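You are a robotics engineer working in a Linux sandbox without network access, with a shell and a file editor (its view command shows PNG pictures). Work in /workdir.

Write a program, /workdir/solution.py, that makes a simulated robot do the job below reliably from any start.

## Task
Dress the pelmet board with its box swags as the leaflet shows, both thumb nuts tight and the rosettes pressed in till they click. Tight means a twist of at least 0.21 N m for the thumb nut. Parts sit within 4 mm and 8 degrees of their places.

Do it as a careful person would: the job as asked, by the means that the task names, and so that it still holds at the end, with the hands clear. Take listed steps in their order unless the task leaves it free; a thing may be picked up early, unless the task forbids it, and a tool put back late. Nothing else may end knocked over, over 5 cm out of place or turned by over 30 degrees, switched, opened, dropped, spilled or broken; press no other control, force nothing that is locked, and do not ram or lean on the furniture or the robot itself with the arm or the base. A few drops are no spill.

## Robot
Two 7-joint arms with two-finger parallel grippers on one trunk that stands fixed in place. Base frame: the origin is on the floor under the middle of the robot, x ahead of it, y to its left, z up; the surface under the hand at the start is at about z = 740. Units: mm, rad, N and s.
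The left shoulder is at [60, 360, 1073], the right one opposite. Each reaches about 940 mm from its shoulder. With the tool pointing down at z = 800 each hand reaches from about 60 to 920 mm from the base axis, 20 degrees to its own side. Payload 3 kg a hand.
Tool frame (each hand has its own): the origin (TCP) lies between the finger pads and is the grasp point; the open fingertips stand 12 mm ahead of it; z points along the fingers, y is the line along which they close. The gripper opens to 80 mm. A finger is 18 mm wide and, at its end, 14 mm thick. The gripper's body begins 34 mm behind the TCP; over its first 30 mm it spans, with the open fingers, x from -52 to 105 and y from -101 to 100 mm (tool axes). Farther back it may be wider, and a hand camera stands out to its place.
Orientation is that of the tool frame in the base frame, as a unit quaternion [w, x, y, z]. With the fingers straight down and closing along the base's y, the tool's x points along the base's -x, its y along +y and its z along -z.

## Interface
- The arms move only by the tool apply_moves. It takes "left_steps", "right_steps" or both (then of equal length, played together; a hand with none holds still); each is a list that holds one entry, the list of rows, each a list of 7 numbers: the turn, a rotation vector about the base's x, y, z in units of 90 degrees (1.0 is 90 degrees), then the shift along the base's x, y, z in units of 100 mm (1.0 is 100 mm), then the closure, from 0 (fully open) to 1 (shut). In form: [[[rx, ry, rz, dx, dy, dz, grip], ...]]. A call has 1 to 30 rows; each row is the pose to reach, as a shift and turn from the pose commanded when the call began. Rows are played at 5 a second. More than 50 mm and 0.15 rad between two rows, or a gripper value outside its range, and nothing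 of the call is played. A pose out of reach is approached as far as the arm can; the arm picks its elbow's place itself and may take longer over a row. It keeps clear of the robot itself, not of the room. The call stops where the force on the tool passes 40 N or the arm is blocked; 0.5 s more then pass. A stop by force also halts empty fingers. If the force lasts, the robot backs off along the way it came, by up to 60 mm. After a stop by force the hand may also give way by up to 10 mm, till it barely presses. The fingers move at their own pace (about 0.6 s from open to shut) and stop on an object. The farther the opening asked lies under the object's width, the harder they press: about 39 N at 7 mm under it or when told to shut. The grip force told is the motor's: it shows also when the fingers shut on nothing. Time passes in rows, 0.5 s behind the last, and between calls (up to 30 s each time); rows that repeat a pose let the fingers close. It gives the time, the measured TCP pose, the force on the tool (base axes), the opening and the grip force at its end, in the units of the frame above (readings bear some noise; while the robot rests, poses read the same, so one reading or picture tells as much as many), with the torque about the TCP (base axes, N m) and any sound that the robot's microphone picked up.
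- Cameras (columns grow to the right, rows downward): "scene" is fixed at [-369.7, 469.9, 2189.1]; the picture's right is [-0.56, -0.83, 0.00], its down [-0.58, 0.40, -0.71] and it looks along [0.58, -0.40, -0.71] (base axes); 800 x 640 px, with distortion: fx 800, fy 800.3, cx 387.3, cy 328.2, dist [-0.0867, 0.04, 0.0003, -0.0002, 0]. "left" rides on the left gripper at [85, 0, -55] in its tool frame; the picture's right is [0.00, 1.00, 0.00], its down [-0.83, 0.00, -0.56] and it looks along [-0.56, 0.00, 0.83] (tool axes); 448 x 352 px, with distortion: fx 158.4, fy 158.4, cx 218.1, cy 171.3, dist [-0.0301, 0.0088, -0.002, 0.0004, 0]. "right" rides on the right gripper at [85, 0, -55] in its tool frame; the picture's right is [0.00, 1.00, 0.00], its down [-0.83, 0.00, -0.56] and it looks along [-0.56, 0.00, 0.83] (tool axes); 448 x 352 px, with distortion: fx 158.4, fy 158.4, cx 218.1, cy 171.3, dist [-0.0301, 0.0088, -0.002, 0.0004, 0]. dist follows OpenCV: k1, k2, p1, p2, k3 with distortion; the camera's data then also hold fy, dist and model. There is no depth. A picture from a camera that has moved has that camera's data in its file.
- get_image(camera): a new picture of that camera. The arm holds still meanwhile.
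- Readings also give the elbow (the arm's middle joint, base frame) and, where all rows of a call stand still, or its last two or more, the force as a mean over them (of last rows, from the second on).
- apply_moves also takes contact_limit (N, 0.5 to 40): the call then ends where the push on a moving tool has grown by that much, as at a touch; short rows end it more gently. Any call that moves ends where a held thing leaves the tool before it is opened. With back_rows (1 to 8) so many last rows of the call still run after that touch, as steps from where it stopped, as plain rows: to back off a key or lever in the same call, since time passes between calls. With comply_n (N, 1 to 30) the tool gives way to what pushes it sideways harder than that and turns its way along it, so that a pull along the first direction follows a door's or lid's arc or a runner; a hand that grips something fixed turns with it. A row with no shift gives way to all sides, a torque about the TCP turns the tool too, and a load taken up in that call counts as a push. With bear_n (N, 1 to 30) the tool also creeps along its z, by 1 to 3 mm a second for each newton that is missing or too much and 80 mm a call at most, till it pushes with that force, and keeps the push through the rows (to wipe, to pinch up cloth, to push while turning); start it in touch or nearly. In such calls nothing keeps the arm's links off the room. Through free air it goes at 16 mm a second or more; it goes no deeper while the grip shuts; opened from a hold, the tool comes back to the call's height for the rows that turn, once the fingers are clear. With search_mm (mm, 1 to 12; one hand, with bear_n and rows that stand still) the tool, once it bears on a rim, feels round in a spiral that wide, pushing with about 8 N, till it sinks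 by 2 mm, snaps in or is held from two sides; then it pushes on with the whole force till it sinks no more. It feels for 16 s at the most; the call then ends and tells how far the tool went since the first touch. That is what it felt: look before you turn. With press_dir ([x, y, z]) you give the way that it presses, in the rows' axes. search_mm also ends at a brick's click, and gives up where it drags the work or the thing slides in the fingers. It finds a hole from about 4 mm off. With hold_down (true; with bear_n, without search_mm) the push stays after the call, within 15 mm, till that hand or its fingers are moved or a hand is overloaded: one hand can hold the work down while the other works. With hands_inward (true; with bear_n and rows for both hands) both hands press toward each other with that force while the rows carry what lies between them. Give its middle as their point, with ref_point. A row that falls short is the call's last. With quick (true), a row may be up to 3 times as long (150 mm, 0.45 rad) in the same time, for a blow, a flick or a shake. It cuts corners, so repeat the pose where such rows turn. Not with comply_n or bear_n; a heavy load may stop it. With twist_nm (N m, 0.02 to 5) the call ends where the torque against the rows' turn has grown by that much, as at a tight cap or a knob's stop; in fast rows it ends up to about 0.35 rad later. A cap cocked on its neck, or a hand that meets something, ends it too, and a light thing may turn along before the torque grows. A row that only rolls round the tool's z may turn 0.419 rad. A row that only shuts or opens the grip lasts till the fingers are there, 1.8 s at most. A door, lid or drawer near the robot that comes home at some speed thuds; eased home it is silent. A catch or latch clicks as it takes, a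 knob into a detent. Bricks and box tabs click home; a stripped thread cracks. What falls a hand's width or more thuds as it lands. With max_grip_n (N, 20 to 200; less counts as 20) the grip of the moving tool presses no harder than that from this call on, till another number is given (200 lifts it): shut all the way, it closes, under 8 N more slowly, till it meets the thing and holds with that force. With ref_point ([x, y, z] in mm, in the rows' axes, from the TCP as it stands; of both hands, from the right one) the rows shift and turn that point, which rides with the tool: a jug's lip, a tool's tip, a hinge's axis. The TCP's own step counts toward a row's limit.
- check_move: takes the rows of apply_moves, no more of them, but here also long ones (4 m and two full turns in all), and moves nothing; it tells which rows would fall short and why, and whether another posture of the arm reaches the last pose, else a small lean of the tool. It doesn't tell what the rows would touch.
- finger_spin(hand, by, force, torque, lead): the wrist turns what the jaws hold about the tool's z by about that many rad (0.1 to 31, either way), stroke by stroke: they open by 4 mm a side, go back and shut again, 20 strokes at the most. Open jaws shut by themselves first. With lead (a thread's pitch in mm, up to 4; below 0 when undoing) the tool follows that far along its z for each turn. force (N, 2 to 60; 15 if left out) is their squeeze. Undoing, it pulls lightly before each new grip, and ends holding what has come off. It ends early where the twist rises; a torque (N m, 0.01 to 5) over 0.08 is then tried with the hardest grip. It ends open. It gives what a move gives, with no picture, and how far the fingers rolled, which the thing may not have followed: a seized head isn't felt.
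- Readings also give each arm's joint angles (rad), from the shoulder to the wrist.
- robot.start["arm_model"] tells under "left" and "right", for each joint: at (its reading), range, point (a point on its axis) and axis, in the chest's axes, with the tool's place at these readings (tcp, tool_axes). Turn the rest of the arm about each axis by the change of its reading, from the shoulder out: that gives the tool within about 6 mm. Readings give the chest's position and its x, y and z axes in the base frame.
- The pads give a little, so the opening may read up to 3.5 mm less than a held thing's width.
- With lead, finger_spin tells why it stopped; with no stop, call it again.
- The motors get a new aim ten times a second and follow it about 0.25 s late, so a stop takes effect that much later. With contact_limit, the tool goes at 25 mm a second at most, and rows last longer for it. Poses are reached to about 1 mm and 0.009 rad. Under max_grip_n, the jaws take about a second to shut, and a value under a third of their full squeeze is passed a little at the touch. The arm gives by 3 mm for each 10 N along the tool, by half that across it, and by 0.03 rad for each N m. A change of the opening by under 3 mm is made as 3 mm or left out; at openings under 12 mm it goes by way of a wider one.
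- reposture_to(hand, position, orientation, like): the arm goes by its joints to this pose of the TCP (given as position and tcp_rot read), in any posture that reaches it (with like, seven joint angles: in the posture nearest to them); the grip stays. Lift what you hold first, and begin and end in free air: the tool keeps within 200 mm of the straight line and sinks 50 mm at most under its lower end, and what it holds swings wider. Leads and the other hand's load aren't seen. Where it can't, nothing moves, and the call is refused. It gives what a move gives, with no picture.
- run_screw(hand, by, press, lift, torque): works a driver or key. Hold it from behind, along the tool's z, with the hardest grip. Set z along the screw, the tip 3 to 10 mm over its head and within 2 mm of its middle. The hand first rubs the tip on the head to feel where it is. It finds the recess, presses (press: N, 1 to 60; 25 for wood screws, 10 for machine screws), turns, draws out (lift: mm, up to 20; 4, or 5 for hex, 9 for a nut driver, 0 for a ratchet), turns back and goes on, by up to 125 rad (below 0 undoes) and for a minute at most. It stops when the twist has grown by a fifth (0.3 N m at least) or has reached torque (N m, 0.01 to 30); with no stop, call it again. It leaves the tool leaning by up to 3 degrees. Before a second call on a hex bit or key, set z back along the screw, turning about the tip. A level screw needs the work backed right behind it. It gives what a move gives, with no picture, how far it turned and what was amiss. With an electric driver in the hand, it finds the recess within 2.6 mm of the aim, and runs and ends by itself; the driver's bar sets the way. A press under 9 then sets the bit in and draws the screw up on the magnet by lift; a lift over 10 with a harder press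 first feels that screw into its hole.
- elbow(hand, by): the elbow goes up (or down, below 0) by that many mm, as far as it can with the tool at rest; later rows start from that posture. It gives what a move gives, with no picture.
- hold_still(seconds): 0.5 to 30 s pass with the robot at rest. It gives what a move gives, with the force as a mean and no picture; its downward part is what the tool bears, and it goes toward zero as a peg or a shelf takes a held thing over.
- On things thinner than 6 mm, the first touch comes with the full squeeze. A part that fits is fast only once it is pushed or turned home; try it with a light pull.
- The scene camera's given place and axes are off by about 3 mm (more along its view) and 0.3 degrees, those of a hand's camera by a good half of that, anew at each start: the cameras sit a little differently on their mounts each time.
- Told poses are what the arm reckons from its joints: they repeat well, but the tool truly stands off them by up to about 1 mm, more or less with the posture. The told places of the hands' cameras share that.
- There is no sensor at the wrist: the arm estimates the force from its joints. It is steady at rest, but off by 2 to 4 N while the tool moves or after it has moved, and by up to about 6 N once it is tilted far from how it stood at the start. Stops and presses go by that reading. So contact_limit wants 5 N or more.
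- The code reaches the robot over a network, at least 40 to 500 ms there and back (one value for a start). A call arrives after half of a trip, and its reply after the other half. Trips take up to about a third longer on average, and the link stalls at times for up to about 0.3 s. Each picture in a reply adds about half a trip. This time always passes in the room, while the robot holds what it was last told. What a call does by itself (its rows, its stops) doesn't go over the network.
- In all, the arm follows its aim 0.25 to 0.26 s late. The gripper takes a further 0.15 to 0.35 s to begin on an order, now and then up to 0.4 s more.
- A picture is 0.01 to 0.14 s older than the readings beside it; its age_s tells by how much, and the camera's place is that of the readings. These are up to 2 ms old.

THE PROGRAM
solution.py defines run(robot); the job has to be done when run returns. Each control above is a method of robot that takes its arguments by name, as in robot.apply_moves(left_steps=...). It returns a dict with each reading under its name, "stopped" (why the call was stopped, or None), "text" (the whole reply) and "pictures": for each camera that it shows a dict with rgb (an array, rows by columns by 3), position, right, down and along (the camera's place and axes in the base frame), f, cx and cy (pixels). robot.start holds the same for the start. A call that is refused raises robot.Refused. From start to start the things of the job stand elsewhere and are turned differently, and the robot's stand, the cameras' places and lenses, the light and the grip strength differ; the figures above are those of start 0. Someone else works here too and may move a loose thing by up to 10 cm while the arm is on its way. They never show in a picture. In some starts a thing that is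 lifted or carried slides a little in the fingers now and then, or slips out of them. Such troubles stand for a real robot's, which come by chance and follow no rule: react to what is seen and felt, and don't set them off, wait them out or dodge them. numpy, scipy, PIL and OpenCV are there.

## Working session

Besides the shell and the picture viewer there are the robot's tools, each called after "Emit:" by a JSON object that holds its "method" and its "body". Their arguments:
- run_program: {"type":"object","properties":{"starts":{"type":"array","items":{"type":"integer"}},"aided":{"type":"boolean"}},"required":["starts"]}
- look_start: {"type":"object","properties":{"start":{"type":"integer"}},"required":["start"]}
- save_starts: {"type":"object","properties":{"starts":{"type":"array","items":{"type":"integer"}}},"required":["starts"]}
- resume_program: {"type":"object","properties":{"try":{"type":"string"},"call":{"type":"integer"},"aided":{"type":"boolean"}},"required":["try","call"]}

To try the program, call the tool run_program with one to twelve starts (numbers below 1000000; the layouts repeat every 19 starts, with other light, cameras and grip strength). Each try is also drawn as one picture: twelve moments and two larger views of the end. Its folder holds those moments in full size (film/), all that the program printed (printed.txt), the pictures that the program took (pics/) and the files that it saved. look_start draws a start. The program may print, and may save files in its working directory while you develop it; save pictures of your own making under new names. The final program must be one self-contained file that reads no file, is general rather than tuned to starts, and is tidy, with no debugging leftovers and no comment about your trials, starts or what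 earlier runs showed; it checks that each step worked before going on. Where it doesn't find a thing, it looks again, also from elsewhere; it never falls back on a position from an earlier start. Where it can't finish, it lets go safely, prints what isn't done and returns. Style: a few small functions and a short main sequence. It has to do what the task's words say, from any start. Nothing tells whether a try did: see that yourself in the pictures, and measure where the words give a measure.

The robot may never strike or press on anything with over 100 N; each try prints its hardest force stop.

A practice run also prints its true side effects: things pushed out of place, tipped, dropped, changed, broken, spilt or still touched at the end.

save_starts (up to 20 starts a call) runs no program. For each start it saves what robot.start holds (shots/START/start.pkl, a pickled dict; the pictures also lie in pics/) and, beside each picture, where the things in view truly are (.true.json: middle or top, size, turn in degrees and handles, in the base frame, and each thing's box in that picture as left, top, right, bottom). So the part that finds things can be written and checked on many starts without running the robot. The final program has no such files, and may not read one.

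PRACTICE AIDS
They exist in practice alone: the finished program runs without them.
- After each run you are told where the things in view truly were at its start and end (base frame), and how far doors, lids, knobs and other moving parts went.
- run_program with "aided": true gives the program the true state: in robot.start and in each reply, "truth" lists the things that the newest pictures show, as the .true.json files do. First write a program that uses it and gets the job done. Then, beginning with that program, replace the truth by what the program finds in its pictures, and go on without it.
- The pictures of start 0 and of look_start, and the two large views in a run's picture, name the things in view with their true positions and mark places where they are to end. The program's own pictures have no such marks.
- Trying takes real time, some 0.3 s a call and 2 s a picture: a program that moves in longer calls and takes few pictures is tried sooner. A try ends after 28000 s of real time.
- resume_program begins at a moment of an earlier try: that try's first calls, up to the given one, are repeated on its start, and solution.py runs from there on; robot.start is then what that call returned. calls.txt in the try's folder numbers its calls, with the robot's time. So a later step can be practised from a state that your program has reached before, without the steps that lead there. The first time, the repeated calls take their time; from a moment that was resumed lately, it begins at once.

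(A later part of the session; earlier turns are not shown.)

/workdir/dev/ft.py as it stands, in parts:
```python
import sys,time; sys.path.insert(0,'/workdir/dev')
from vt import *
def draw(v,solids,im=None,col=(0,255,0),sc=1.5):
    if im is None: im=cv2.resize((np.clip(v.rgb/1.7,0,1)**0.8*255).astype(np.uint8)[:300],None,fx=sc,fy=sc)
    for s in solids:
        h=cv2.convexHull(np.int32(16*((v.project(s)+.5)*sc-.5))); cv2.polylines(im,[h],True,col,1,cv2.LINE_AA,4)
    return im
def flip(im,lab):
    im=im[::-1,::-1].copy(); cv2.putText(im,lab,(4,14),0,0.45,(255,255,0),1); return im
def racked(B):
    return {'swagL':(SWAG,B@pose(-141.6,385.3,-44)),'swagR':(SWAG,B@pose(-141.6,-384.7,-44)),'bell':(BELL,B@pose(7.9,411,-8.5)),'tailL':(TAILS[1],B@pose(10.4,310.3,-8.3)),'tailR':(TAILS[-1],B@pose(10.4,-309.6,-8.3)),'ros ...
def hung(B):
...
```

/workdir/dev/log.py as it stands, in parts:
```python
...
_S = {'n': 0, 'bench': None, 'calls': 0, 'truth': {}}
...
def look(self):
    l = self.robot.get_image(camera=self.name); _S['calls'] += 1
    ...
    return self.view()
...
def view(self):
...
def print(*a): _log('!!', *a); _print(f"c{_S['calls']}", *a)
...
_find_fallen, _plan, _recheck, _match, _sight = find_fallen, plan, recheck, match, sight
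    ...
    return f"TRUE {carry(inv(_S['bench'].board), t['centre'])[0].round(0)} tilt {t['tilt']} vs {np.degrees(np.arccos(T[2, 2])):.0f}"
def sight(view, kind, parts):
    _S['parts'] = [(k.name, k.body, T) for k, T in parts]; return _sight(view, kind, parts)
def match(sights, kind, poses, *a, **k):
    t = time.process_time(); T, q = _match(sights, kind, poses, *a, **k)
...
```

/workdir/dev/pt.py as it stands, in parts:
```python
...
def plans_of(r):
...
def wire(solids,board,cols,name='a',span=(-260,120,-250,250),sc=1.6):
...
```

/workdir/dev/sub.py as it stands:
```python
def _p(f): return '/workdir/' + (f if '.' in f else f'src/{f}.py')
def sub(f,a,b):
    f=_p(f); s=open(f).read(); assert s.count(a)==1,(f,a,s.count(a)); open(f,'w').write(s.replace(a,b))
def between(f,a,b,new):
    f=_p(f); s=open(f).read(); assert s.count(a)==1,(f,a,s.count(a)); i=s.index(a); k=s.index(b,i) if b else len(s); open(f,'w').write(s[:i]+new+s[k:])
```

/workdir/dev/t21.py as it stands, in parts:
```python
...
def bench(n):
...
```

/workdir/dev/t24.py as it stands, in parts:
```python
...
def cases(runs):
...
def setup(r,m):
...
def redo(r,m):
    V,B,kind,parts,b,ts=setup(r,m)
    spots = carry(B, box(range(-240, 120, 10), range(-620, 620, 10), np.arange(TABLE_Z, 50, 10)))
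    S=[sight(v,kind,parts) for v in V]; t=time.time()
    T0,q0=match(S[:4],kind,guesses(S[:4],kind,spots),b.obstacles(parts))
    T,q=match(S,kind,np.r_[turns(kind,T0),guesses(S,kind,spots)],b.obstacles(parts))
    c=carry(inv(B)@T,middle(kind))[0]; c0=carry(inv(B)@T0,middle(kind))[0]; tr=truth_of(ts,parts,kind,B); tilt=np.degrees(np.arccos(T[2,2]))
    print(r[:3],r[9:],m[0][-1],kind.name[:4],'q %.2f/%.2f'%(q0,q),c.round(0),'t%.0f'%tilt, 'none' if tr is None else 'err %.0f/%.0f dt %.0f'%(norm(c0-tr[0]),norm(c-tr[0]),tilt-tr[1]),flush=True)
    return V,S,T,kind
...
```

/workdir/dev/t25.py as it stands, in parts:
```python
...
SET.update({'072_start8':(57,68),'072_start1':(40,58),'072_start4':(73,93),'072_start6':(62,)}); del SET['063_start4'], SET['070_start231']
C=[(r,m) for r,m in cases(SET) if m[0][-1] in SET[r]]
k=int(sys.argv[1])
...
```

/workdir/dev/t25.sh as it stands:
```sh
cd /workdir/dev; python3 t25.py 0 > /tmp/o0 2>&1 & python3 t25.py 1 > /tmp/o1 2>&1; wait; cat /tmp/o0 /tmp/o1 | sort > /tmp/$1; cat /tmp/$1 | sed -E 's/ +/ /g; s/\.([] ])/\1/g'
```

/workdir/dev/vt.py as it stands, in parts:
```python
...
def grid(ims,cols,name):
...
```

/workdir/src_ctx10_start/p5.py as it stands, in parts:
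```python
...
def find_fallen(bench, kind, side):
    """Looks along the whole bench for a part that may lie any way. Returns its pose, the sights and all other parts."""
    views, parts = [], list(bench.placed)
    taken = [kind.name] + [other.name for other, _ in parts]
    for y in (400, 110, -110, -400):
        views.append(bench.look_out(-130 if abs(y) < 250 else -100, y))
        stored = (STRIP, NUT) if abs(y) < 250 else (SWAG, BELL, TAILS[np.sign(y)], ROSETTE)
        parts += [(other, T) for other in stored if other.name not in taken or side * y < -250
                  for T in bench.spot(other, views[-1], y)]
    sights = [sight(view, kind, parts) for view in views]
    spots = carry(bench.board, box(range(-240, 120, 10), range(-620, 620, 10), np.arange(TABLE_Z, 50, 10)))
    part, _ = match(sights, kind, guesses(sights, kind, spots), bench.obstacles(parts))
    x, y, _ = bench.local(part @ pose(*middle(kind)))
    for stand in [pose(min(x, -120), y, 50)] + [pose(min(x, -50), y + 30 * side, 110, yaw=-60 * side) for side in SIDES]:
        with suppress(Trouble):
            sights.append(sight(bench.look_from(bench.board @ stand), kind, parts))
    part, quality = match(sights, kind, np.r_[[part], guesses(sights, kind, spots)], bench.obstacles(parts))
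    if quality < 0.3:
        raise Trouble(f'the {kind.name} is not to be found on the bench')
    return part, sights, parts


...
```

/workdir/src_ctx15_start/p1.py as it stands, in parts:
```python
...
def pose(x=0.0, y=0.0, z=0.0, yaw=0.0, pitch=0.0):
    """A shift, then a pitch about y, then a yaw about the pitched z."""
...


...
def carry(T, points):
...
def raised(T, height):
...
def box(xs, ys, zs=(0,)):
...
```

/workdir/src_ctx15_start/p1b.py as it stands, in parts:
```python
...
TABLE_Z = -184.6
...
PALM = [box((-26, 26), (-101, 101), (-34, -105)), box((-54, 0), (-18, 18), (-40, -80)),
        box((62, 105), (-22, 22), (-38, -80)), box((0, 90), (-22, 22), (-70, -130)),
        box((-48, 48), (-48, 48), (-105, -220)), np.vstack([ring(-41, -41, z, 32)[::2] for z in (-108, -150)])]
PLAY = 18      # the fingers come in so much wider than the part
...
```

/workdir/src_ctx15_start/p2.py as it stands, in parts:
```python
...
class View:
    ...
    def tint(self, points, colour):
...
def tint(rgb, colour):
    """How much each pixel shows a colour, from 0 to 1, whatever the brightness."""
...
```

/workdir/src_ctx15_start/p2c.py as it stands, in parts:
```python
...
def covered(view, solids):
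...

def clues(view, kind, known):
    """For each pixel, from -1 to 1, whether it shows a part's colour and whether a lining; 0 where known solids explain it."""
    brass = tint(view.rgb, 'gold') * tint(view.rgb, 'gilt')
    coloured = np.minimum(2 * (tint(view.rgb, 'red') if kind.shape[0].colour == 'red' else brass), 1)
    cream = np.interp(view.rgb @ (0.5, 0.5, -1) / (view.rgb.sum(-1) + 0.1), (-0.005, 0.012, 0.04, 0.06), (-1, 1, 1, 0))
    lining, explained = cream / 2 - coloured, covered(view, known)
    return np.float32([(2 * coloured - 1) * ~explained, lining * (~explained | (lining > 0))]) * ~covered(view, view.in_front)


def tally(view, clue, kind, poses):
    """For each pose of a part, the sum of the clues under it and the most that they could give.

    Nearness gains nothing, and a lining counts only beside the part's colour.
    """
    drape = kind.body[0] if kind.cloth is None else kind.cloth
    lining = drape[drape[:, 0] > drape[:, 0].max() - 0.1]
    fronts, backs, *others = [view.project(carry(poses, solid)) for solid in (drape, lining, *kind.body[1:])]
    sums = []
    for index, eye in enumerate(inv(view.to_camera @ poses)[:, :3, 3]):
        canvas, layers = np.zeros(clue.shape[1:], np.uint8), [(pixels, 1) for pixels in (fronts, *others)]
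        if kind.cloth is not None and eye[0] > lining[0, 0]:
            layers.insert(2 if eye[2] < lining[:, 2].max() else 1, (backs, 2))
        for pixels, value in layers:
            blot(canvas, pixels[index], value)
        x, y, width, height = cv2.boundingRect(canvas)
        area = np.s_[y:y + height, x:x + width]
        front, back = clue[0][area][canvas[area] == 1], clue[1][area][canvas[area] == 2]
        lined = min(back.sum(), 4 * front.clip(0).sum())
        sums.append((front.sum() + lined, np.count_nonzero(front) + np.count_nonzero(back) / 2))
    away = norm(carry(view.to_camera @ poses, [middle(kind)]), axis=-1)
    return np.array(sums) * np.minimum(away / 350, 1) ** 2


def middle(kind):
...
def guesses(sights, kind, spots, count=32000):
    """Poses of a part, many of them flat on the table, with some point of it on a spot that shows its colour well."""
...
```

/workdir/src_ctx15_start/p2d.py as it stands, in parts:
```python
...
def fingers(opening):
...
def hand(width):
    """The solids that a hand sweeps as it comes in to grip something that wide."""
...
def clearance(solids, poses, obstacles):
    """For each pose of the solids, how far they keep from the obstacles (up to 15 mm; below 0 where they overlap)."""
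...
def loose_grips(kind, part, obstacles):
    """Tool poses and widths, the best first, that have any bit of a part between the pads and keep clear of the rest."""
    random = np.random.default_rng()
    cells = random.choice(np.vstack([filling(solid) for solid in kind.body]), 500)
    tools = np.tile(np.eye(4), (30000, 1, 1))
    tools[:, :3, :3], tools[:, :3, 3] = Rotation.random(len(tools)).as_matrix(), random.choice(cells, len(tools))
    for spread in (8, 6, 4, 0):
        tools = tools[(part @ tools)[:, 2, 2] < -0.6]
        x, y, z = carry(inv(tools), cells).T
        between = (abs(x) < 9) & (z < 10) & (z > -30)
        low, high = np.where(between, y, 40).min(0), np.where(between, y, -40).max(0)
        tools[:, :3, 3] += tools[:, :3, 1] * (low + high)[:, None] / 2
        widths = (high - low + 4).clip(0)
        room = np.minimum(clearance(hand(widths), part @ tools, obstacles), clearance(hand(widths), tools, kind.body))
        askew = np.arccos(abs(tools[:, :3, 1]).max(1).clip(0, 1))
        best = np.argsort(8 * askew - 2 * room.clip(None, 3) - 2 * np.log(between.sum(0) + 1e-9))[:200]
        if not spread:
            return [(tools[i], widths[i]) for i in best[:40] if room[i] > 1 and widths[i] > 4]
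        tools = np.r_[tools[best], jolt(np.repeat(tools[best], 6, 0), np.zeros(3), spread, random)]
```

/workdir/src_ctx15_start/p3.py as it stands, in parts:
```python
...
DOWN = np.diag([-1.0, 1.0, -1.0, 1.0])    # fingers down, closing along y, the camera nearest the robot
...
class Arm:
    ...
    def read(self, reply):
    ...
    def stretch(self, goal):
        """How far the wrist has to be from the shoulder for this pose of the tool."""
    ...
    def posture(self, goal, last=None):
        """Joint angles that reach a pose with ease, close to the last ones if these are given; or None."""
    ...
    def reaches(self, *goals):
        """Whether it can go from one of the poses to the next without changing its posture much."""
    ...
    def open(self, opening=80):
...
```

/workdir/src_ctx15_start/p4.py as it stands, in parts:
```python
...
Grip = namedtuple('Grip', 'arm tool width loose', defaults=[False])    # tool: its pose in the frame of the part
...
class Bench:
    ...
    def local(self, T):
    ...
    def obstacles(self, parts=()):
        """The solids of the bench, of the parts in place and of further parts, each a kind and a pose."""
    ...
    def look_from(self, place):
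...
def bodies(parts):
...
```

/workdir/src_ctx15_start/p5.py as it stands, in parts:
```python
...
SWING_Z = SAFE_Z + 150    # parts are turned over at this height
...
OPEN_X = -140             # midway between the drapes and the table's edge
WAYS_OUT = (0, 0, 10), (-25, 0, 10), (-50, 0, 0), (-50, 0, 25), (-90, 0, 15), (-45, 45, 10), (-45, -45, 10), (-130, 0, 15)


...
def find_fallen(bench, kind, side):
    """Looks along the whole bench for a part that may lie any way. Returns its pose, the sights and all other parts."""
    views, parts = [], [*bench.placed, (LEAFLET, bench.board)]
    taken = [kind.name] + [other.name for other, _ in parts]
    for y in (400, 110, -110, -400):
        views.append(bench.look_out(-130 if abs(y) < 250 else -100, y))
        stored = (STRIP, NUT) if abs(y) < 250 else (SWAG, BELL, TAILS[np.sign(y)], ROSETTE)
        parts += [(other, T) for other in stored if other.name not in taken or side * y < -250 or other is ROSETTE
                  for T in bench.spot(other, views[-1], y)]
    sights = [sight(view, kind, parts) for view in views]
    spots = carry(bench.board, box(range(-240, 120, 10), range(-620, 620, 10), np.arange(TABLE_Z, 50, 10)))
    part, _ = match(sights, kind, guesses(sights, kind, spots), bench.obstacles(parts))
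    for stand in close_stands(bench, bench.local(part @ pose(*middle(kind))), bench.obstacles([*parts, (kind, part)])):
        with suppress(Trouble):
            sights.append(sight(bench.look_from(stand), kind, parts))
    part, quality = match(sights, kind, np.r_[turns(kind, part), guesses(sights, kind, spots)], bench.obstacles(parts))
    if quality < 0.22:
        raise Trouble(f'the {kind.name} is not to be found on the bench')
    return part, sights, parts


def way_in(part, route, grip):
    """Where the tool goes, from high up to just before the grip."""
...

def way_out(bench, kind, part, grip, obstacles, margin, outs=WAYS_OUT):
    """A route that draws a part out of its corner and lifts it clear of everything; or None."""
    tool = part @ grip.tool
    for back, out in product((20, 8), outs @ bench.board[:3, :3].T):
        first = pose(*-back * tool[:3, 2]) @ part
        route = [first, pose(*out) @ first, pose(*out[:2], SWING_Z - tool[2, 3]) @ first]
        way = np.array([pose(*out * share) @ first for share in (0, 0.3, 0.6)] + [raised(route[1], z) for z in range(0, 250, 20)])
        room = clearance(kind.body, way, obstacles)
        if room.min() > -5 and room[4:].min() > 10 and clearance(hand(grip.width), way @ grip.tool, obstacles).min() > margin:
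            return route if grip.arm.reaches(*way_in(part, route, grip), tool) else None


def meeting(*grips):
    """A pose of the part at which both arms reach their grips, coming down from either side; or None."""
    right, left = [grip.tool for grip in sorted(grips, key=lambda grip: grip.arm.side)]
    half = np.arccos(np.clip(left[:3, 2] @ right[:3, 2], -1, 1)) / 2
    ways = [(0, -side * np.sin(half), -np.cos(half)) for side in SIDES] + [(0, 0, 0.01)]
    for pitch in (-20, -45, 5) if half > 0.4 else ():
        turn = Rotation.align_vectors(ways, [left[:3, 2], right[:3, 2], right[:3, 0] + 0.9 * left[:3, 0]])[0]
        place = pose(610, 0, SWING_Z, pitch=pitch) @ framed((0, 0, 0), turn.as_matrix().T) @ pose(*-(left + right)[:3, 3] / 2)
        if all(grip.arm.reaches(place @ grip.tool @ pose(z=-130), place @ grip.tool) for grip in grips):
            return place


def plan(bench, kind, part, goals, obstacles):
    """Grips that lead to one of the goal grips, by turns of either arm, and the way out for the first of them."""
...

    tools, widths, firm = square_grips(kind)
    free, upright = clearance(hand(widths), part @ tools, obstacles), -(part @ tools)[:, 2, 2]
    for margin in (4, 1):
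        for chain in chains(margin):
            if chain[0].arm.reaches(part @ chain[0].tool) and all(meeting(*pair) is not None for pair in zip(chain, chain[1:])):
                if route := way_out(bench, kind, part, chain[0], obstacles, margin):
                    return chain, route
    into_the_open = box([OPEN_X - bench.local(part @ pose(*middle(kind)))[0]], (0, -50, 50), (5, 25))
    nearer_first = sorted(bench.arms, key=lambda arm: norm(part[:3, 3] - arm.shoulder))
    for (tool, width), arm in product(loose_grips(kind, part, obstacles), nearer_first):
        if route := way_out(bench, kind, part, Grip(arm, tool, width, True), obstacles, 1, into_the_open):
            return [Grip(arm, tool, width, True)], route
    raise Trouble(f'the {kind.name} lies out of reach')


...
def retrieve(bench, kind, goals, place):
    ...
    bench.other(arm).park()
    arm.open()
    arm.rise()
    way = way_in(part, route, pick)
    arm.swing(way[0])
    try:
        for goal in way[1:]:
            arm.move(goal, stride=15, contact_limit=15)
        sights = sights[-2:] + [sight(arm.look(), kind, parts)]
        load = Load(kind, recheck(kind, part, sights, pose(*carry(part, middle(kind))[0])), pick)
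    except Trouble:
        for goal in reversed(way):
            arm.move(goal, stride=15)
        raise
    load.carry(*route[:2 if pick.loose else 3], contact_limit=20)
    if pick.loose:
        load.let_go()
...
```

View /workdir/view/a.png

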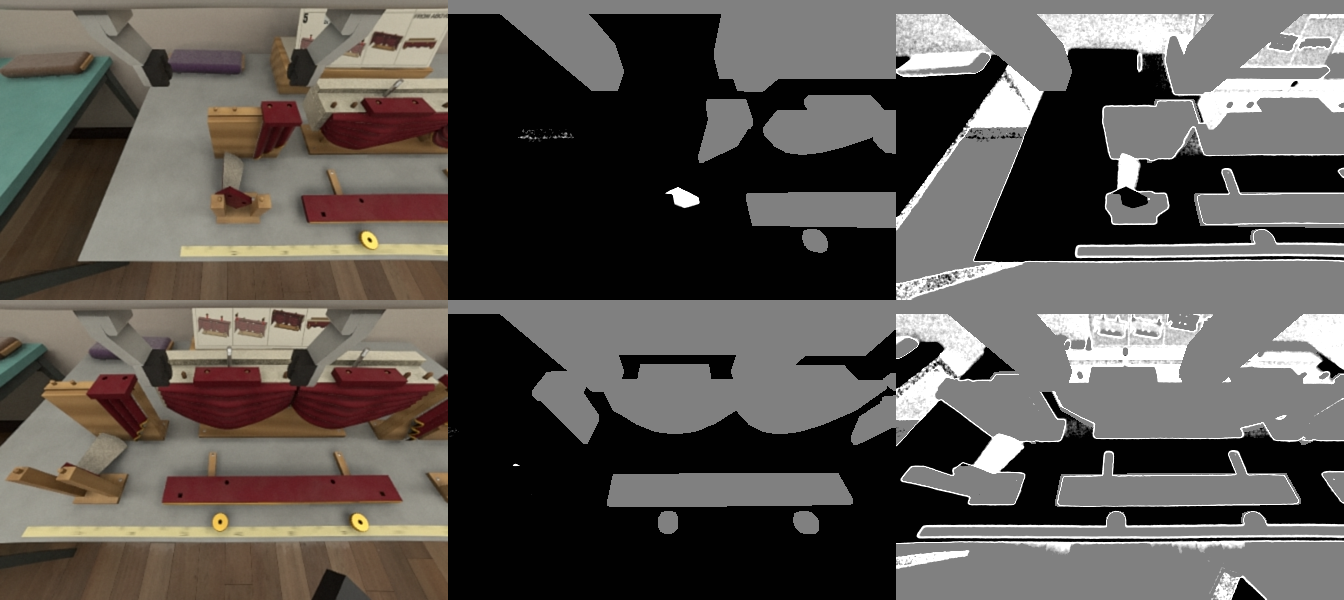

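```bash
cd /workdir/dev; python3 - <<'E'
from sub import *
between('p2c','def clues(view, kind, known):','def tally(','''def clues(view, kind, known, screens):
    """For each pixel, from -1 to 1, whether it shows a part's colour and whether a lining.

    Known solids explain their own pixels, and screens may hide the part.
    """
    brass = tint(view.rgb, 'gold') * tint(view.rgb, 'gilt')
    coloured = np.minimum(2 * (tint(view.rgb, 'red') if kind.shape[0].colour == 'red' else brass), 1)
    cream = np.interp(view.rgb @ (0.5, 0.5, -1) / (view.rgb.sum(-1) + 0.1), (-0.005, 0.012, 0.04, 0.06), (-1, 1, 1, 0))
    lining, explained = cream / 2 - coloured, covered(view, known)
    both = np.float32([(2 * coloured - 1) * ~explained, lining * (~explained | (lining > 0))])
    return np.where(covered(view, screens) & (both < 0), both / 8, both) * ~covered(view, view.in_front)


''')
sub('p5','''def sight(view, kind, parts):
    """A view with its clues to a part, given the other parts that are known."""
    return view, clues(view, kind, bodies(parts))''','''def sight(view, kind, parts, racks=()):
    """A view with its clues to a part, given the other parts and the racks that are known."""
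    return view, clues(view, kind, bodies(parts), racks)''')
sub('p5','sights = [sight(view, kind, parts) for view in views]','sights = [sight(view, kind, parts, bench.racks) for view in views]')
sub('p5','sights.append(sight(bench.look_from(stand), kind, parts))','sights.append(sight(bench.look_from(stand), kind, parts, bench.racks))')
sub('p5','[sight(arm.look(), kind, parts)]','[sight(arm.look(), kind, parts, bench.racks)]')
sub('dev/log.py','''def sight(view, kind, parts):
    _S['parts'] = [(k.name, k.body, T) for k, T in parts]; return _sight(view, kind, parts)''','''def sight(view, kind, parts, *a):
    _S['parts'] = [(k.name, k.body, T) for k, T in parts]; return _sight(view, kind, parts, *a)''')
sub('dev/t24.py','''    S=[sight(v,kind,parts) for v in V]; t=time.time()''','''    S=[sight(v,kind,parts,b.racks) for v in V]; t=time.time()''')
E
cat > t39.py <<'E'
from t24 import *
r=sys.argv[1]
for _,m in cases([r]):
    if m[0][-1]==int(sys.argv[2]):
        V,B,kind,parts,b,ts=setup(r,m)
        spots = carry(B, box(range(-240, 120, 10), range(-620, 620, 10), np.arange(TABLE_Z, 50, 10)))
        S=[sight(v,kind,parts,b.racks) for v in V[:4]]
        for k in range(3):
            T0,q0=match(S,kind,guesses(S,kind,spots),b.obstacles(parts)); print(q0,carry(inv(B)@T0,middle(kind))[0],(inv(B)@T0)[2,:3])
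        np.save('/tmp/T0.npy',T0)
E
python3 t39.py 073_start262 51; python3 - <<'E'
import numpy as np
a=np.radians(-45); c=np.array([640-411.5,-300+627.5]); print('approx true', np.cos(a)*c[0]+np.sin(a)*c[1], -np.sin(a)*c[0]+np.cos(a)*c[1], 783-924.6)
E
grep board ../runs/073_start262/log.txt | head -1
```

```text
0.2606281937260331 [ -74.63  390.95 -143.58] [0.82 0.55 0.16]
0.2618771503174227 [ -74.7   390.5  -143.83] [0.81 0.57 0.16]
0.26215796664652713 [ -74.76  390.84 -143.01] [0.8  0.58 0.16]
approx true -70.00357133746817 393.1513703397204 -141.60000000000002
   board [ 414.5  -628.06  924.67   -0.03    0.01  -45.02] eye [array([-2.07, -0.14,  2.98]), array([ 0.27,  0.39, -1.35])]
```

```bash
cd /workdir/dev; python3 - <<'E'
from sub import *
sub('p2c','np.count_nonzero(front) + np.count_nonzero(back) / 2','abs(front).sum() + abs(back).sum()')
sub('dev/t25.py',"C=[(r,m)","SET.update({'073_start236':(41,)})\nC=[(r,m)")
E
ls /tmp/*.txt /tmp/reg* /tmp/r? 2>/dev/null; sh t25.sh reg15
```

```text
/tmp/a.txt
/tmp/b.txt
063 0 25 swag q 0.93/0.94 [-131 181 -164] t83 err 3/3 dt 2
064 3 136 tail q 0.61/0.67 [-153 -199 -169] t68 err 8/5 dt -1
064 9 45 tail q 0.77/0.86 [-114 -129 -128] t92 err 7/6 dt 2
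066 1 40 tail q 0.83/0.79 [ -88 201 -140] t93 err 6/6 dt 3
066 1 63 tail q 0.80/0.78 [ -98 -179 -137] t106 err 9/6 dt 2
066 1 77 tail q 0.55/0.68 [-149 -560 -163] t88 err 11/5 dt -2
066 15 40 tail q 0.71/0.74 [-128 242 -128] t99 err 4/4 dt -1
066 15 82 tail q 0.83/0.86 [-147 151 -137] t94 err 1/1 dt -1
066 2 45 tail q 0.74/0.77 [-120 -136 -132] t108 err 4/1 dt -1
066 2 56 tail q 0.72/0.24 [-133 -141 -128] t107 err 63/63 dt 2
066 3 43 tail q 0.54/0.66 [ -58 84 -102] t177 err 3/2 dt -3
066 5 51 tail q 0.63/0.54 [-185 121 -79] t164 err 16/12 dt -11
066 6 40 tail q 0.76/0.72 [-100 224 -141] t91 err 5/3 dt 1
070 229 40 tail q 0.74/0.80 [ -52 127 -151] t92 none
070 229 76 tail q 0.42/0.43 [-126 574 -159] t87 none
070 229 86 tail q 0.47/0.47 [-125 578 -160] t88 none
072 1 40 tail q 0.79/0.75 [ -74 259 -151] t86 err 10/2 dt 1
072 1 58 tail q 0.69/0.75 [ 9 218 -147] t96 err 12/6 dt 6
072 4 73 tail q 0.63/0.70 [ -76 -553 -153] t90 err 2/3 dt -0
072 4 93 tail q 0.81/0.79 [-105 -318 -149] t97 err 10/3 dt 2
072 6 62 tail q 0.50/0.55 [ -76 -556 -154] t90 err 12/2 dt -0
072 8 57 tail q 0.74/0.69 [ -62 547 -164] t86 err 5/6 dt -4
072 8 68 tail q 0.73/0.68 [ -52 551 -164] t87 err 5/5 dt -3
073 236 41 bell q 0.87/0.90 [ -70 350 -124] t19 none
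```

```bash
cd /workdir/dev; cat par.sh; cat > t40.py <<'E'
from pt import *
import re
out=[]
for f in sorted(glob.glob('/workdir/runs/0[67]*/plans.pkl')):
    r=f.split('/')[3]
    if r[:3] in('065','060','061','071'): continue
    log=open(f'/workdir/runs/{r}/log.txt').read()
    if 'out of reach' not in log: continue
    res=re.findall(r'PLAN \[|!! the (?:tail|bell|swag|rosette|cover strip) lies out of reach',log); P=plans_of(r); seen=[]
    if len(res)!=len(P): print('mismatch',r,len(res),len(P)); continue
    for i,(x,(b,kind,part,goals,obs)) in enumerate(zip(res,P)):
        c=carry(inv(b.board)@part,middle(kind))[0]
        if x[0]=='!' and all(norm(c-s)>15 for s in seen):
            seen.append(c); out.append((r,i)); print(r,i,kind.name,c.round(),(inv(b.board)@part)[2,:3].round(1),'plate',b.local(part).round())
pickle.dump(out,open('unreach.pkl','wb'))
E
python3 t40.py
```

```text
cd /workdir/dev; python3 $1 0 > /tmp/o0 2>&1 & python3 $1 1 > /tmp/o1 2>&1; wait; cat /tmp/o0 /tmp/o1 | sort -n | sed -E 's/ +/ /g; s/\.([] ])/\1/g'
063_start0 2 swag [ -36.   57. -169.] [-0.9  0.   0.3] plate [  29.   66. -157.]
063_start1 3 swag [ -83. -173. -166.] [-1. -0.  0.] plate [ -17. -174. -174.]
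063_start15 4 swag [ 103. -105.  -58.] [ 0.7  0.  -0.7] plate [  51. -107.  -99.]
063_start15 5 swag [  79. -114.  -32.] [0.5 0.  0.9] plate [ 100. -112.   31.]
063_start3 0 swag [ -49.  166. -164.] [-1.  -0.   0.2] plate [  16.  162. -158.]
063_start4 1 swag [  85. -113.  -31.] [0.5 0.  0.9] plate [ 109. -113.   31.]
063_start4 2 swag [  83. -139.  -19.] [0.4 0.1 0.9] plate [ 100. -134.   45.]
063_start5 1 swag [  87. -139.  -17.] [0.4 0.1 0.9] plate [ 104. -133.   46.]
063_start6 1 swag [ 84. -82. -76.] [0.6 0.1 0.8] plate [115. -82. -17.]
063_start6 2 swag [  84. -117.  -77.] [0.6 0.1 0.8] plate [ 114. -117.  -18.]
064_start15 0 tail [ -58.  231. -152.] [0.  1.  0.1] plate [ -64.  147. -142.]
064_start2 3 tail [  -7. -174. -174.] [-0.8 -0.4  0.4] plate [  -7.  -91. -153.]
064_start8 2 tail [ -33.  130. -174.] [-0.9  0.4  0.3] plate [ -19.   47. -161.]
066_start15 3 tail [-144.  149. -137.] [ 1.  -0.1 -0.1] plate [-194.   81. -128.]
070_start231 0 tail [ -32. -243. -177.] [-0.7 -0.5  0.4] plate [  -9. -165. -153.]
070_start234 3 rosette [  50.    6. -134.] [ 0.8 -0.4  0.4] plate [  60.    7. -112.]
070_start234 4 rosette [   2.   15. -118.] [-0.5 -0.8 -0.3] plate [  16.   28. -132.]
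070_start234 6 rosette [ -15.    8. -118.] [0.4 0.5 0.8] plate [ -30.   18. -103.]
072_start15 1 tail [ -73.  301. -179.] [-1.   0.   0.2] plate [ -68.  216. -174.]
072_start4 3 tail [-104. -317. -151.] [ 1.   0.  -0.1] plate [-145. -243. -146.]
072_start6 8 tail [ -12. -301. -152.] [ 0.1 -1.  -0. ] plate [ -10. -216. -152.]
073_start236 0 bell [ -70.  350. -123.] [-0.3  0.1  0.9] plate [-40. 344. -75.]
```

```bash
cd /workdir/dev; cat > t41.py <<'E'
import os; os.environ['OMP_NUM_THREADS']=os.environ['OPENBLAS_NUM_THREADS']='1'
from pt import *
REAL=[('063_start0',2),('063_start1',3),('063_start3',0),('064_start15',0),('064_start2',3),('064_start8',2),('066_start15',3),('070_start231',0),('072_start15',1),('072_start4',3),('072_start6',8),('073_start236',0)]
def case(r,i):
    b,kind,part,goals,obs=plans_of(r)[i]
    return b,kind,part,goals,obs
if __name__=='__main__':
  for k,(r,i) in list(enumerate(REAL))[int(sys.argv[1])::2]:
    b,kind,part,goals,obs=case(r,i); L=inv(b.board)@part; t=time.time()
    try: chain,route=plan(b,kind,part,goals,obs); res=f"{[g.arm.name[0]+'L'*g.loose for g in chain]} out {(b.local(route[1])-b.local(part)).round()} n{len(route)}"
    except Trouble: res='none'
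    t=time.time()-t; lg=loose_grips(kind,part,obs)
    reach=sum(any(a.reaches(part@T) for a in b.arms) for T,w in lg[:10])
    print(k,r[:3],r[9:],kind.name,carry(L,middle(kind))[0].round(),res,f'{t:.0f}s','loose',len(lg),'reach',reach,[((L@T)[:3,3].round().tolist(),(L@T)[:3,2].round(1).tolist(),round(w)) for T,w in lg[:1]],'in obs %.0f'%clearance(kind.body,part[None],obs[1:])[0],flush=True)
E
sh par.sh t41.py
```

```text
0 063 0 swag [ -36 57 -169] none 13s loose 0 reach 0 [] in obs -3
1 063 1 swag [ -83 -173 -166] none 16s loose 0 reach 0 [] in obs -1
2 063 3 swag [ -49 166 -164] none 11s loose 0 reach 0 [] in obs -3
3 064 15 tail [ -58 231 -152] none 17s loose 40 reach 9 [([-71.0, 157.0, -114.0], [0.4, -0.1, -0.9], 15)] in obs -0
4 064 2 tail [ -7 -174 -174] none 10s loose 0 reach 0 [] in obs -3
5 064 8 tail [ -33 130 -174] none 10s loose 2 reach 2 [([-69.0, 58.0, -136.0], [0.5, -0.1, -0.9], 13)] in obs -3
6 066 15 tail [-144 149 -137] ['rL'] out [ 6 8 23] n3 20s loose 40 reach 0 [([-188.0, 85.0, -145.0], [0.1, -0.0, -1.0], 66)] in obs -2
7 070 231 tail [ -32 -243 -177] none 9s loose 0 reach 0 [] in obs -3
8 072 15 tail [ -73 301 -179] none 15s loose 40 reach 9 [([-96.0, 236.0, -149.0], [0.2, 0.4, -0.9], 50)] in obs 15
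9 072 4 tail [-104 -317 -151] none 59s loose 40 reach 10 [([-139.0, -252.0, -163.0], [0.1, -0.2, -1.0], 66)] in obs 3
10 072 6 tail [ -12 -301 -152] none 13s loose 0 reach 0 [] in obs -1
11 073 236 bell [ -70 350 -123] none 12s loose 40 reach 10 [([-70.0, 343.0, -73.0], [0.4, 0.4, -0.8], 64)] in obs 3
```

```bash
cd /workdir/dev; cat > t42.py <<'E'
from t41 import *
ims=[]
for k in map(int,sys.argv[1:]):
    b,kind,part,goals,obs=case(*REAL[k]); lg=loose_grips(kind,part,obs); c=b.local(part@pose(*middle(kind)))
    H=[carry(part@lg[0][0],s) for s in fingers(min(lg[0][1]+PLAY,80))+PALM] if lg else []
    near=[o for o in obs[1:] if carry(inv(b.board),o)[:,1].min()<c[1]+130 and carry(inv(b.board),o)[:,1].max()>c[1]-130]
    ims+=wire([near,[carry(part,s) for s in kind.body],H],b.board,[(120,120,120),(220,0,0),(0,0,220)],span=(-240,90,c[1]-170,c[1]+170),sc=0.95)
grid(ims,4,'a')
E
python3 t42.py 3 5 8 9
```

```text
(no output)
```

View /workdir/view/a.png

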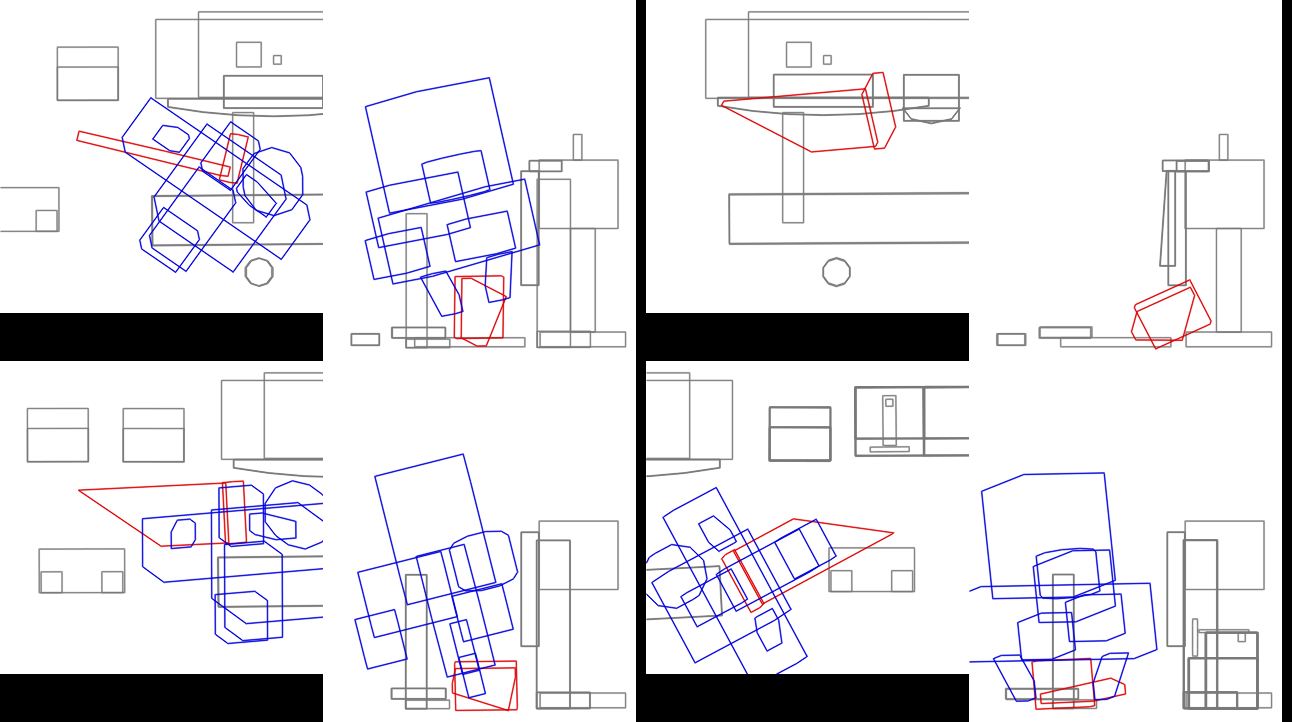

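```bash
cd /workdir/dev; python3 - <<'E'
from sub import *
sub('p5','''WAYS_OUT = (0, 0, 10), (-25, 0, 10), (-50, 0, 0), (-50, 0, 25), (-90, 0, 15), (-45, 45, 10), (-45, -45, 10), (-130, 0, 15)
''','''WAYS_OUT = box((0, -25, -50, -80, -120), (0, -45, 45, -100, 100, -160, 160), (3, 22))
''')
between('p5','def way_out(','def meeting(','''def way_out(bench, kind, part, grip, obstacles, margin, wish=(0, 0, 10)):
    """A route that draws a part out of its corner, much as wished, and then lifts it clear of everything; or None."""
    tool, outs = part @ grip.tool, sorted(WAYS_OUT, key=lambda out: norm(out - wish)) @ bench.board[:3, :3].T
    outs, backs = np.repeat(outs, 2, 0), np.outer([-20, -8] * len(outs), tool[:3, 2])
    ways = np.tile(part, (len(outs), 18, 1, 1))
    ways[..., :3, 3] += backs[:, None] + outs[:, None] * np.minimum(np.arange(18) / 7, 1)[:, None]
    ways[:, 8:, 2, 3] += np.arange(20, 250, 25)
    room = clearance(kind.body, ways.reshape(-1, 4, 4), obstacles).reshape(len(ways), -1)
    for way in ways[(room.min(1) > -5) & (room[:, 8:].min(1) > 10)]:
        if clearance(hand(grip.width), way @ grip.tool, obstacles).min() > margin:
            route = [way[0], way[7], raised(way[7], SWING_Z - (way[7] @ grip.tool)[2, 3])]
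            return route if grip.arm.reaches(*way_in(part, route, grip), tool) else None


''')
sub('p5','''    into_the_open = box([OPEN_X - bench.local(part @ pose(*middle(kind)))[0]], (0, -50, 50), (5, 25))
''','''    x, y, _ = bench.local(part @ pose(*middle(kind)))
    into_the_open = OPEN_X - x, (y.clip(-150, 150) if abs(y) < 420 else np.sign(y) * 540) - y, 10
''')
E
sh par.sh t41.py
```

```text
0 063 0 swag [ -36 57 -169] none 13s loose 0 reach 0 [] in obs -3
1 063 1 swag [ -83 -173 -166] none 15s loose 8 reach 8 [([-106.0, -234.0, -149.0], [0.4, 0.1, -0.9], 56)] in obs -1
2 063 3 swag [ -49 166 -164] none 10s loose 0 reach 0 [] in obs -3
3 064 15 tail [ -58 231 -152] none 34s loose 40 reach 9 [([-68.0, 156.0, -124.0], [0.4, -0.1, -0.9], 17)] in obs -0
4 064 2 tail [ -7 -174 -174] none 10s loose 0 reach 0 [] in obs -3
5 064 8 tail [ -33 130 -174] none 10s loose 0 reach 0 [] in obs -3
6 066 15 tail [-144 149 -137] none 39s loose 40 reach 0 [([-187.0, 86.0, -146.0], [0.3, 0.1, -1.0], 66)] in obs -2
7 070 231 tail [ -32 -243 -177] none 9s loose 0 reach 0 [] in obs -3
8 072 15 tail [ -73 301 -179] none 30s loose 40 reach 10 [([-86.0, 238.0, -150.0], [0.3, 0.4, -0.9], 61)] in obs 15
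9 072 4 tail [-104 -317 -151] ['r', 'l', 'r'] out [-2 46 23] n3 2s loose 40 reach 10 [([-139.0, -251.0, -164.0], [0.1, -0.1, -1.0], 67)] in obs 3
10 072 6 tail [ -12 -301 -152] none 19s loose 21 reach 4 [([-37.0, -235.0, -123.0], [0.8, -0.1, -0.6], 45)] in obs -1
11 073 236 bell [ -70 350 -123] ['lL'] out [ -90 -160 20] n3 9s loose 40 reach 10 [([-63.0, 342.0, -71.0], [0.5, 0.4, -0.7], 67)] in obs 3
```

```bash
cd /workdir/dev; grep -n "def way_out" -A14 ../src/p5.py | head -18; cat > t43.py <<'E'
from t41 import *
for k in map(int,sys.argv[1:]):
    b,kind,part,goals,obs=case(*REAL[k]); lg=loose_grips(kind,part,obs); L=inv(b.board)@part
    print('case',k,len(lg))
    for tool,w in lg[:40:10]:
        grip=Grip(b.arms[0],tool,w,True); T=part@tool
        outs=WAYS_OUT@b.board[:3,:3].T
        outs, backs = np.repeat(outs, 2, 0), np.outer([-20, -8] * len(outs), T[:3, 2])
        ways = np.tile(part, (len(outs), 18, 1, 1))
        ways[..., :3, 3] += backs[:, None] + outs[:, None] * np.minimum(np.arange(18) / 7, 1)[:, None]
        ways[:, 8:, 2, 3] += np.arange(20, 250, 25)
        room = clearance(kind.body, ways.reshape(-1, 4, 4), obs).reshape(len(ways), -1)
        ok=(room.min(1) > -5) & (room[:, 8:].min(1) > 10)
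        hc=np.array([clearance(hand(w), way @ tool, obs) for way in ways[ok]])
        good=ways[ok][hc.min(1)>1] if len(hc) else []
        rs=[[bool(a.reaches(*way_in(part,[y[0],y[7],raised(y[7], SWING_Z - (y[7] @ tool)[2, 3])],grip),T)) for a in b.arms] for y in good[:3]]
        print((L@tool)[:3,3].round(),(L@tool)[:3,2].round(1),'x',(L@tool)[:3,0].round(1),'part ok',ok.sum(),'hand ok',len(good),rs,[bool(a.reaches(T)) for a in b.arms])
E
python3 t43.py 3 8 1 10 6
```

```text
50:def way_out(bench, kind, part, grip, obstacles, margin, wish=(0, 0, 10)):
51-    """A route that draws a part out of its corner, much as wished, and then lifts it clear of everything; or None."""
52-    tool, outs = part @ grip.tool, sorted(WAYS_OUT, key=lambda out: norm(out - wish)) @ bench.board[:3, :3].T
53-    outs, backs = np.repeat(outs, 2, 0), np.outer([-20, -8] * len(outs), tool[:3, 2])
54-    ways = np.tile(part, (len(outs), 18, 1, 1))
55-    ways[..., :3, 3] += backs[:, None] + outs[:, None] * np.minimum(np.arange(18) / 7, 1)[:, None]
56-    ways[:, 8:, 2, 3] += np.arange(20, 250, 25)
57-    room = clearance(kind.body, ways.reshape(-1, 4, 4), obstacles).reshape(len(ways), -1)
58-    for way in ways[(room.min(1) > -5) & (room[:, 8:].min(1) > 10)]:
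59-        if clearance(hand(grip.width), way @ grip.tool, obstacles).min() > margin:
60-            route = [way[0], way[7], raised(way[7], SWING_Z - (way[7] @ grip.tool)[2, 3])]
61-            return route if grip.arm.reaches(*way_in(part, route, grip), tool) else None
62-
63-
64-def meeting(*grips):
case 3 40
[ -69.  155. -128.] [ 0.4 -0.  -0.9] x [-0.8  0.4 -0.4] part ok 86 hand ok 76 [[False, False], [False, False], [False, False]] [True, False]
[ -69.  156. -125.] [ 0.5  0.  -0.8] x [-0.7  0.5 -0.5] part ok 82 hand ok 72 [[False, False], [False, False], [False, False]] [False, False]
[ -69.  157. -120.] [ 0.6  0.1 -0.8] x [-0.8  0.3 -0.5] part ok 82 hand ok 72 [[False, False], [False, False], [False, False]] [False, False]
[ -69.  156. -123.] [ 0.6  0.2 -0.8] x [-0.8  0.3 -0.5] part ok 82 hand ok 74 [[False, False], [False, False], [False, False]] [False, False]
case 8 40
[ -99.  235. -151.] [ 0.3  0.2 -0.9] x [0.8 0.5 0.3] part ok 46 hand ok 27 [[False, False], [False, False], [False, False]] [True, False]
[ -99.  236. -154.] [ 0.2  0.  -1. ] x [-0.8 -0.5 -0.2] part ok 45 hand ok 33 [[False, False], [False, False], [False, False]] [True, False]
[ -94.  241. -147.] [ 0.6  0.  -0.8] x [0.6 0.7 0.5] part ok 37 hand ok 19 [[False, False], [False, False], [False, False]] [True, False]
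[ -85.  230. -145.] [ 0.2  0.4 -0.9] x [-1.   0.  -0.2] part ok 46 hand ok 36 [[False, False], [False, False], [False, False]] [True, False]
case 1 18
[ -99. -240. -148.] [ 0.5  0.  -0.9] x [-0.3  1.  -0.1] part ok 77 hand ok 48 [[True, False], [True, False], [True, False]] [True, False]
[-104. -227. -146.] [ 0.6  0.  -0.8] x [-0.6  0.8 -0.3] part ok 81 hand ok 56 [[False, False], [False, False], [False, False]] [True, False]
case 10 0
case 6 40
[-188.   85. -145.] [ 0.1 -0.1 -1. ] x [0.6 0.8 0. ] part ok 128 hand ok 128 [[False, False], [False, False], [False, False]] [False, False]
[-189.   85. -144.] [ 0.1 -0.  -1. ] x [0.6 0.8 0. ] part ok 128 hand ok 128 [[False, False], [False, False], [False, False]] [False, False]
[-188.   85. -146.] [ 0.2  0.  -1. ] x [0.6 0.8 0.1] part ok 128 hand ok 128 [[False, False], [False, False], [False, False]] [False, False]
[-187.   88. -137.] [ 0.3  0.  -1. ] x [-0.6 -0.8 -0.2] part ok 128 hand ok 128 [[False, False], [False, False], [False, False]] [False, False]
```

```bash
cd /workdir/dev; cat > t44.py <<'E'
from t41 import *
for k in (1,3):
    b,kind,part,goals,obs=case(*REAL[k])
    for arm in b.arms:
      for x,y in ((-70,155),(-140,155),(-70,-200),(-140,-200),(-90,380)):
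        row=[]
        for z in (-150,0,110,260):
            best=None
            for lean in range(0,60,4):
                if any(arm.posture(b.board@pose(x,y,z,pitch=-lean)@pose(yaw=yaw)@DOWN) for yaw in (0,)): best=lean
                elif best is not None: break
            row.append(best)
        if any(r is not None for r in row): print(REAL[k][0],arm.name,(x,y),row)
b,kind,part,goals,obs=case(*REAL[6]); a=b.arms[0]; T=b.board@pose(-188,85,-145)@DOWN; print(a.stretch(T),a.stretch(raised(T,400)),a.posture(T),T[:3,3])
E
python3 t44.py
```

```text
063_start1 right (-70, 155) [56, 56, 56, 56]
063_start1 right (-140, 155) [56, 56, 52, 56]
063_start1 right (-70, -200) [32, 40, 52, 56]
063_start1 right (-140, -200) [24, 44, 48, 56]
063_start1 right (-90, 380) [56, 56, 56, 56]
063_start1 left (-70, 155) [56, 56, 56, 56]
063_start1 left (-140, 155) [56, 56, 56, 56]
063_start1 left (-90, 380) [44, 44, 52, 56]
064_start15 right (-70, 155) [24, 32, 48, 56]
064_start15 right (-140, 155) [20, 4, 20, 52]
064_start15 right (-70, -200) [56, 24, 32, 56]
064_start15 right (-140, -200) [8, None, 16, 44]
064_start15 right (-90, 380) [44, 40, 44, 56]
064_start15 left (-140, 155) [56, 56, 56, 56]
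064_start15 left (-90, 380) [56, 56, 56, 56]
221.56915732464932 373.8669112983605 None [ 342.3  -434.62  779.25]
```

```bash
cd /workdir/dev; python3 - <<'E'
from sub import *
sub('p2d','for spread in (8, 6, 4, 0):','for spread in (10, 8, 6, 5, 4, 3, 0):')
sub('p2d','''        askew = np.arccos(abs(tools[:, :3, 1]).max(1).clip(0, 1))
        best = np.argsort(8 * askew - 2 * room.clip(None, 3) - 2 * np.log(between.sum(0) + 1e-9))[:200]''','''        askew, leaning = np.arccos(abs(tools[:, :3, 1]).max(1).clip(0, 1)), (part @ tools)[:, 2, 2]
        best = np.argsort(8 * askew + 12 * leaning - 2 * room.clip(None, 3) - 2 * np.log(between.sum(0) + 1e-9))[:200]''')
E
sh par.sh t41.py
```

```text
0 063 0 swag [ -36 57 -169] ['rL'] out [-127 8 39] n3 19s loose 0 reach 0 [] in obs -3
1 063 1 swag [ -83 -173 -166] ['rL'] out [-49 55 21] n3 21s loose 28 reach 10 [([-104.0, -241.0, -149.0], [0.5, 0.2, -0.9], 41)] in obs -1
2 063 3 swag [ -49 166 -164] none 13s loose 0 reach 0 [] in obs -3
3 064 15 tail [ -58 231 -152] none 38s loose 40 reach 5 [([-67.0, 157.0, -123.0], [0.4, -0.2, -0.9], 12)] in obs -0
4 064 2 tail [ -7 -174 -174] none 13s loose 9 reach 9 [([-60.0, -102.0, -134.0], [0.5, -0.1, -0.8], 9)] in obs -3
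5 064 8 tail [ -33 130 -174] none 14s loose 0 reach 0 [] in obs -3
6 066 15 tail [-144 149 -137] none 43s loose 40 reach 0 [([-188.0, 84.0, -145.0], [0.1, -0.1, -1.0], 66)] in obs -2
7 070 231 tail [ -32 -243 -177] none 12s loose 0 reach 0 [] in obs -3
8 072 15 tail [ -73 301 -179] none 40s loose 40 reach 10 [([-98.0, 236.0, -151.0], [0.4, -0.1, -0.9], 42)] in obs 15
9 072 4 tail [-104 -317 -151] ['r', 'l', 'r'] out [-2 46 23] n3 2s loose 40 reach 10 [([-141.0, -249.0, -163.0], [0.0, 0.0, -1.0], 66)] in obs 3
10 072 6 tail [ -12 -301 -152] none 51s loose 9 reach 9 [([-57.0, -225.0, -137.0], [0.5, -0.1, -0.8], 13)] in obs -1
11 073 236 bell [ -70 350 -123] ['lL'] out [ -84 -162 23] n3 13s loose 40 reach 10 [([-57.0, 344.0, -66.0], [0.4, 0.0, -0.9], 60)] in obs 3
```

```bash
cd /workdir/dev; sed -i 's/for tool,w in lg\[:40:10\]:/for tool,w in lg[:40:13]:/; s/print((L@tool)/print(round(room.min(1).max()),(L@tool)/' t43.py; python3 t43.py 4 10 > /tmp/o0 & python3 t43.py 8 3 > /tmp/o1; wait; cat /tmp/o0 /tmp/o1 | sed 's/False/F/g; s/True/T/g'
```

```text
case 4 0
case 10 14
9 [ -39. -233. -127.] [ 0.8 -0.1 -0.6] x [-0.6 -0.6 -0.6] part ok 55 hand ok 18 [[F, F], [F, F], [F, F]] [T, F]
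10 [ -39. -239. -124.] [ 0.7 -0.2 -0.6] x [-0.7 -0.4 -0.6] part ok 55 hand ok 24 [[F, F], [F, F], [F, F]] [T, F]
case 8 40
9 [ -95.  240. -161.] [ 0.3  0.1 -1. ] x [-0.8 -0.5 -0.3] part ok 45 hand ok 30 [[F, F], [F, F], [F, F]] [T, F]
7 [ -95.  241. -150.] [ 0.4  0.1 -0.9] x [-0.7 -0.6 -0.4] part ok 49 hand ok 35 [[F, F], [F, F], [F, F]] [T, F]
7 [ -94.  244. -153.] [ 0.4  0.1 -0.9] x [-0.7 -0.6 -0.4] part ok 49 hand ok 34 [[F, F], [F, F], [F, F]] [T, F]
6 [ -94.  243. -159.] [ 0.4  0.1 -0.9] x [0.7 0.5 0.4] part ok 49 hand ok 29 [[F, F], [F, F], [F, F]] [T, F]
case 3 40
8 [ -68.  156. -120.] [ 0.4 -0.2 -0.9] x [-0.9  0.2 -0.5] part ok 84 hand ok 75 [[F, F], [F, F], [F, F]] [T, F]
8 [ -67.  157. -115.] [ 0.4 -0.2 -0.9] x [-0.9  0.1 -0.5] part ok 84 hand ok 75 [[F, F], [F, F], [F, F]] [T, F]
8 [ -67.  156. -123.] [ 0.4 -0.3 -0.9] x [-0.8  0.2 -0.5] part ok 83 hand ok 73 [[F, F], [F, F], [F, F]] [F, F]
9 [ -70.  157. -115.] [ 0.4 -0.2 -0.9] x [-0.9  0.2 -0.4] part ok 84 hand ok 76 [[F, F], [F, F], [F, F]] [F, F]
```

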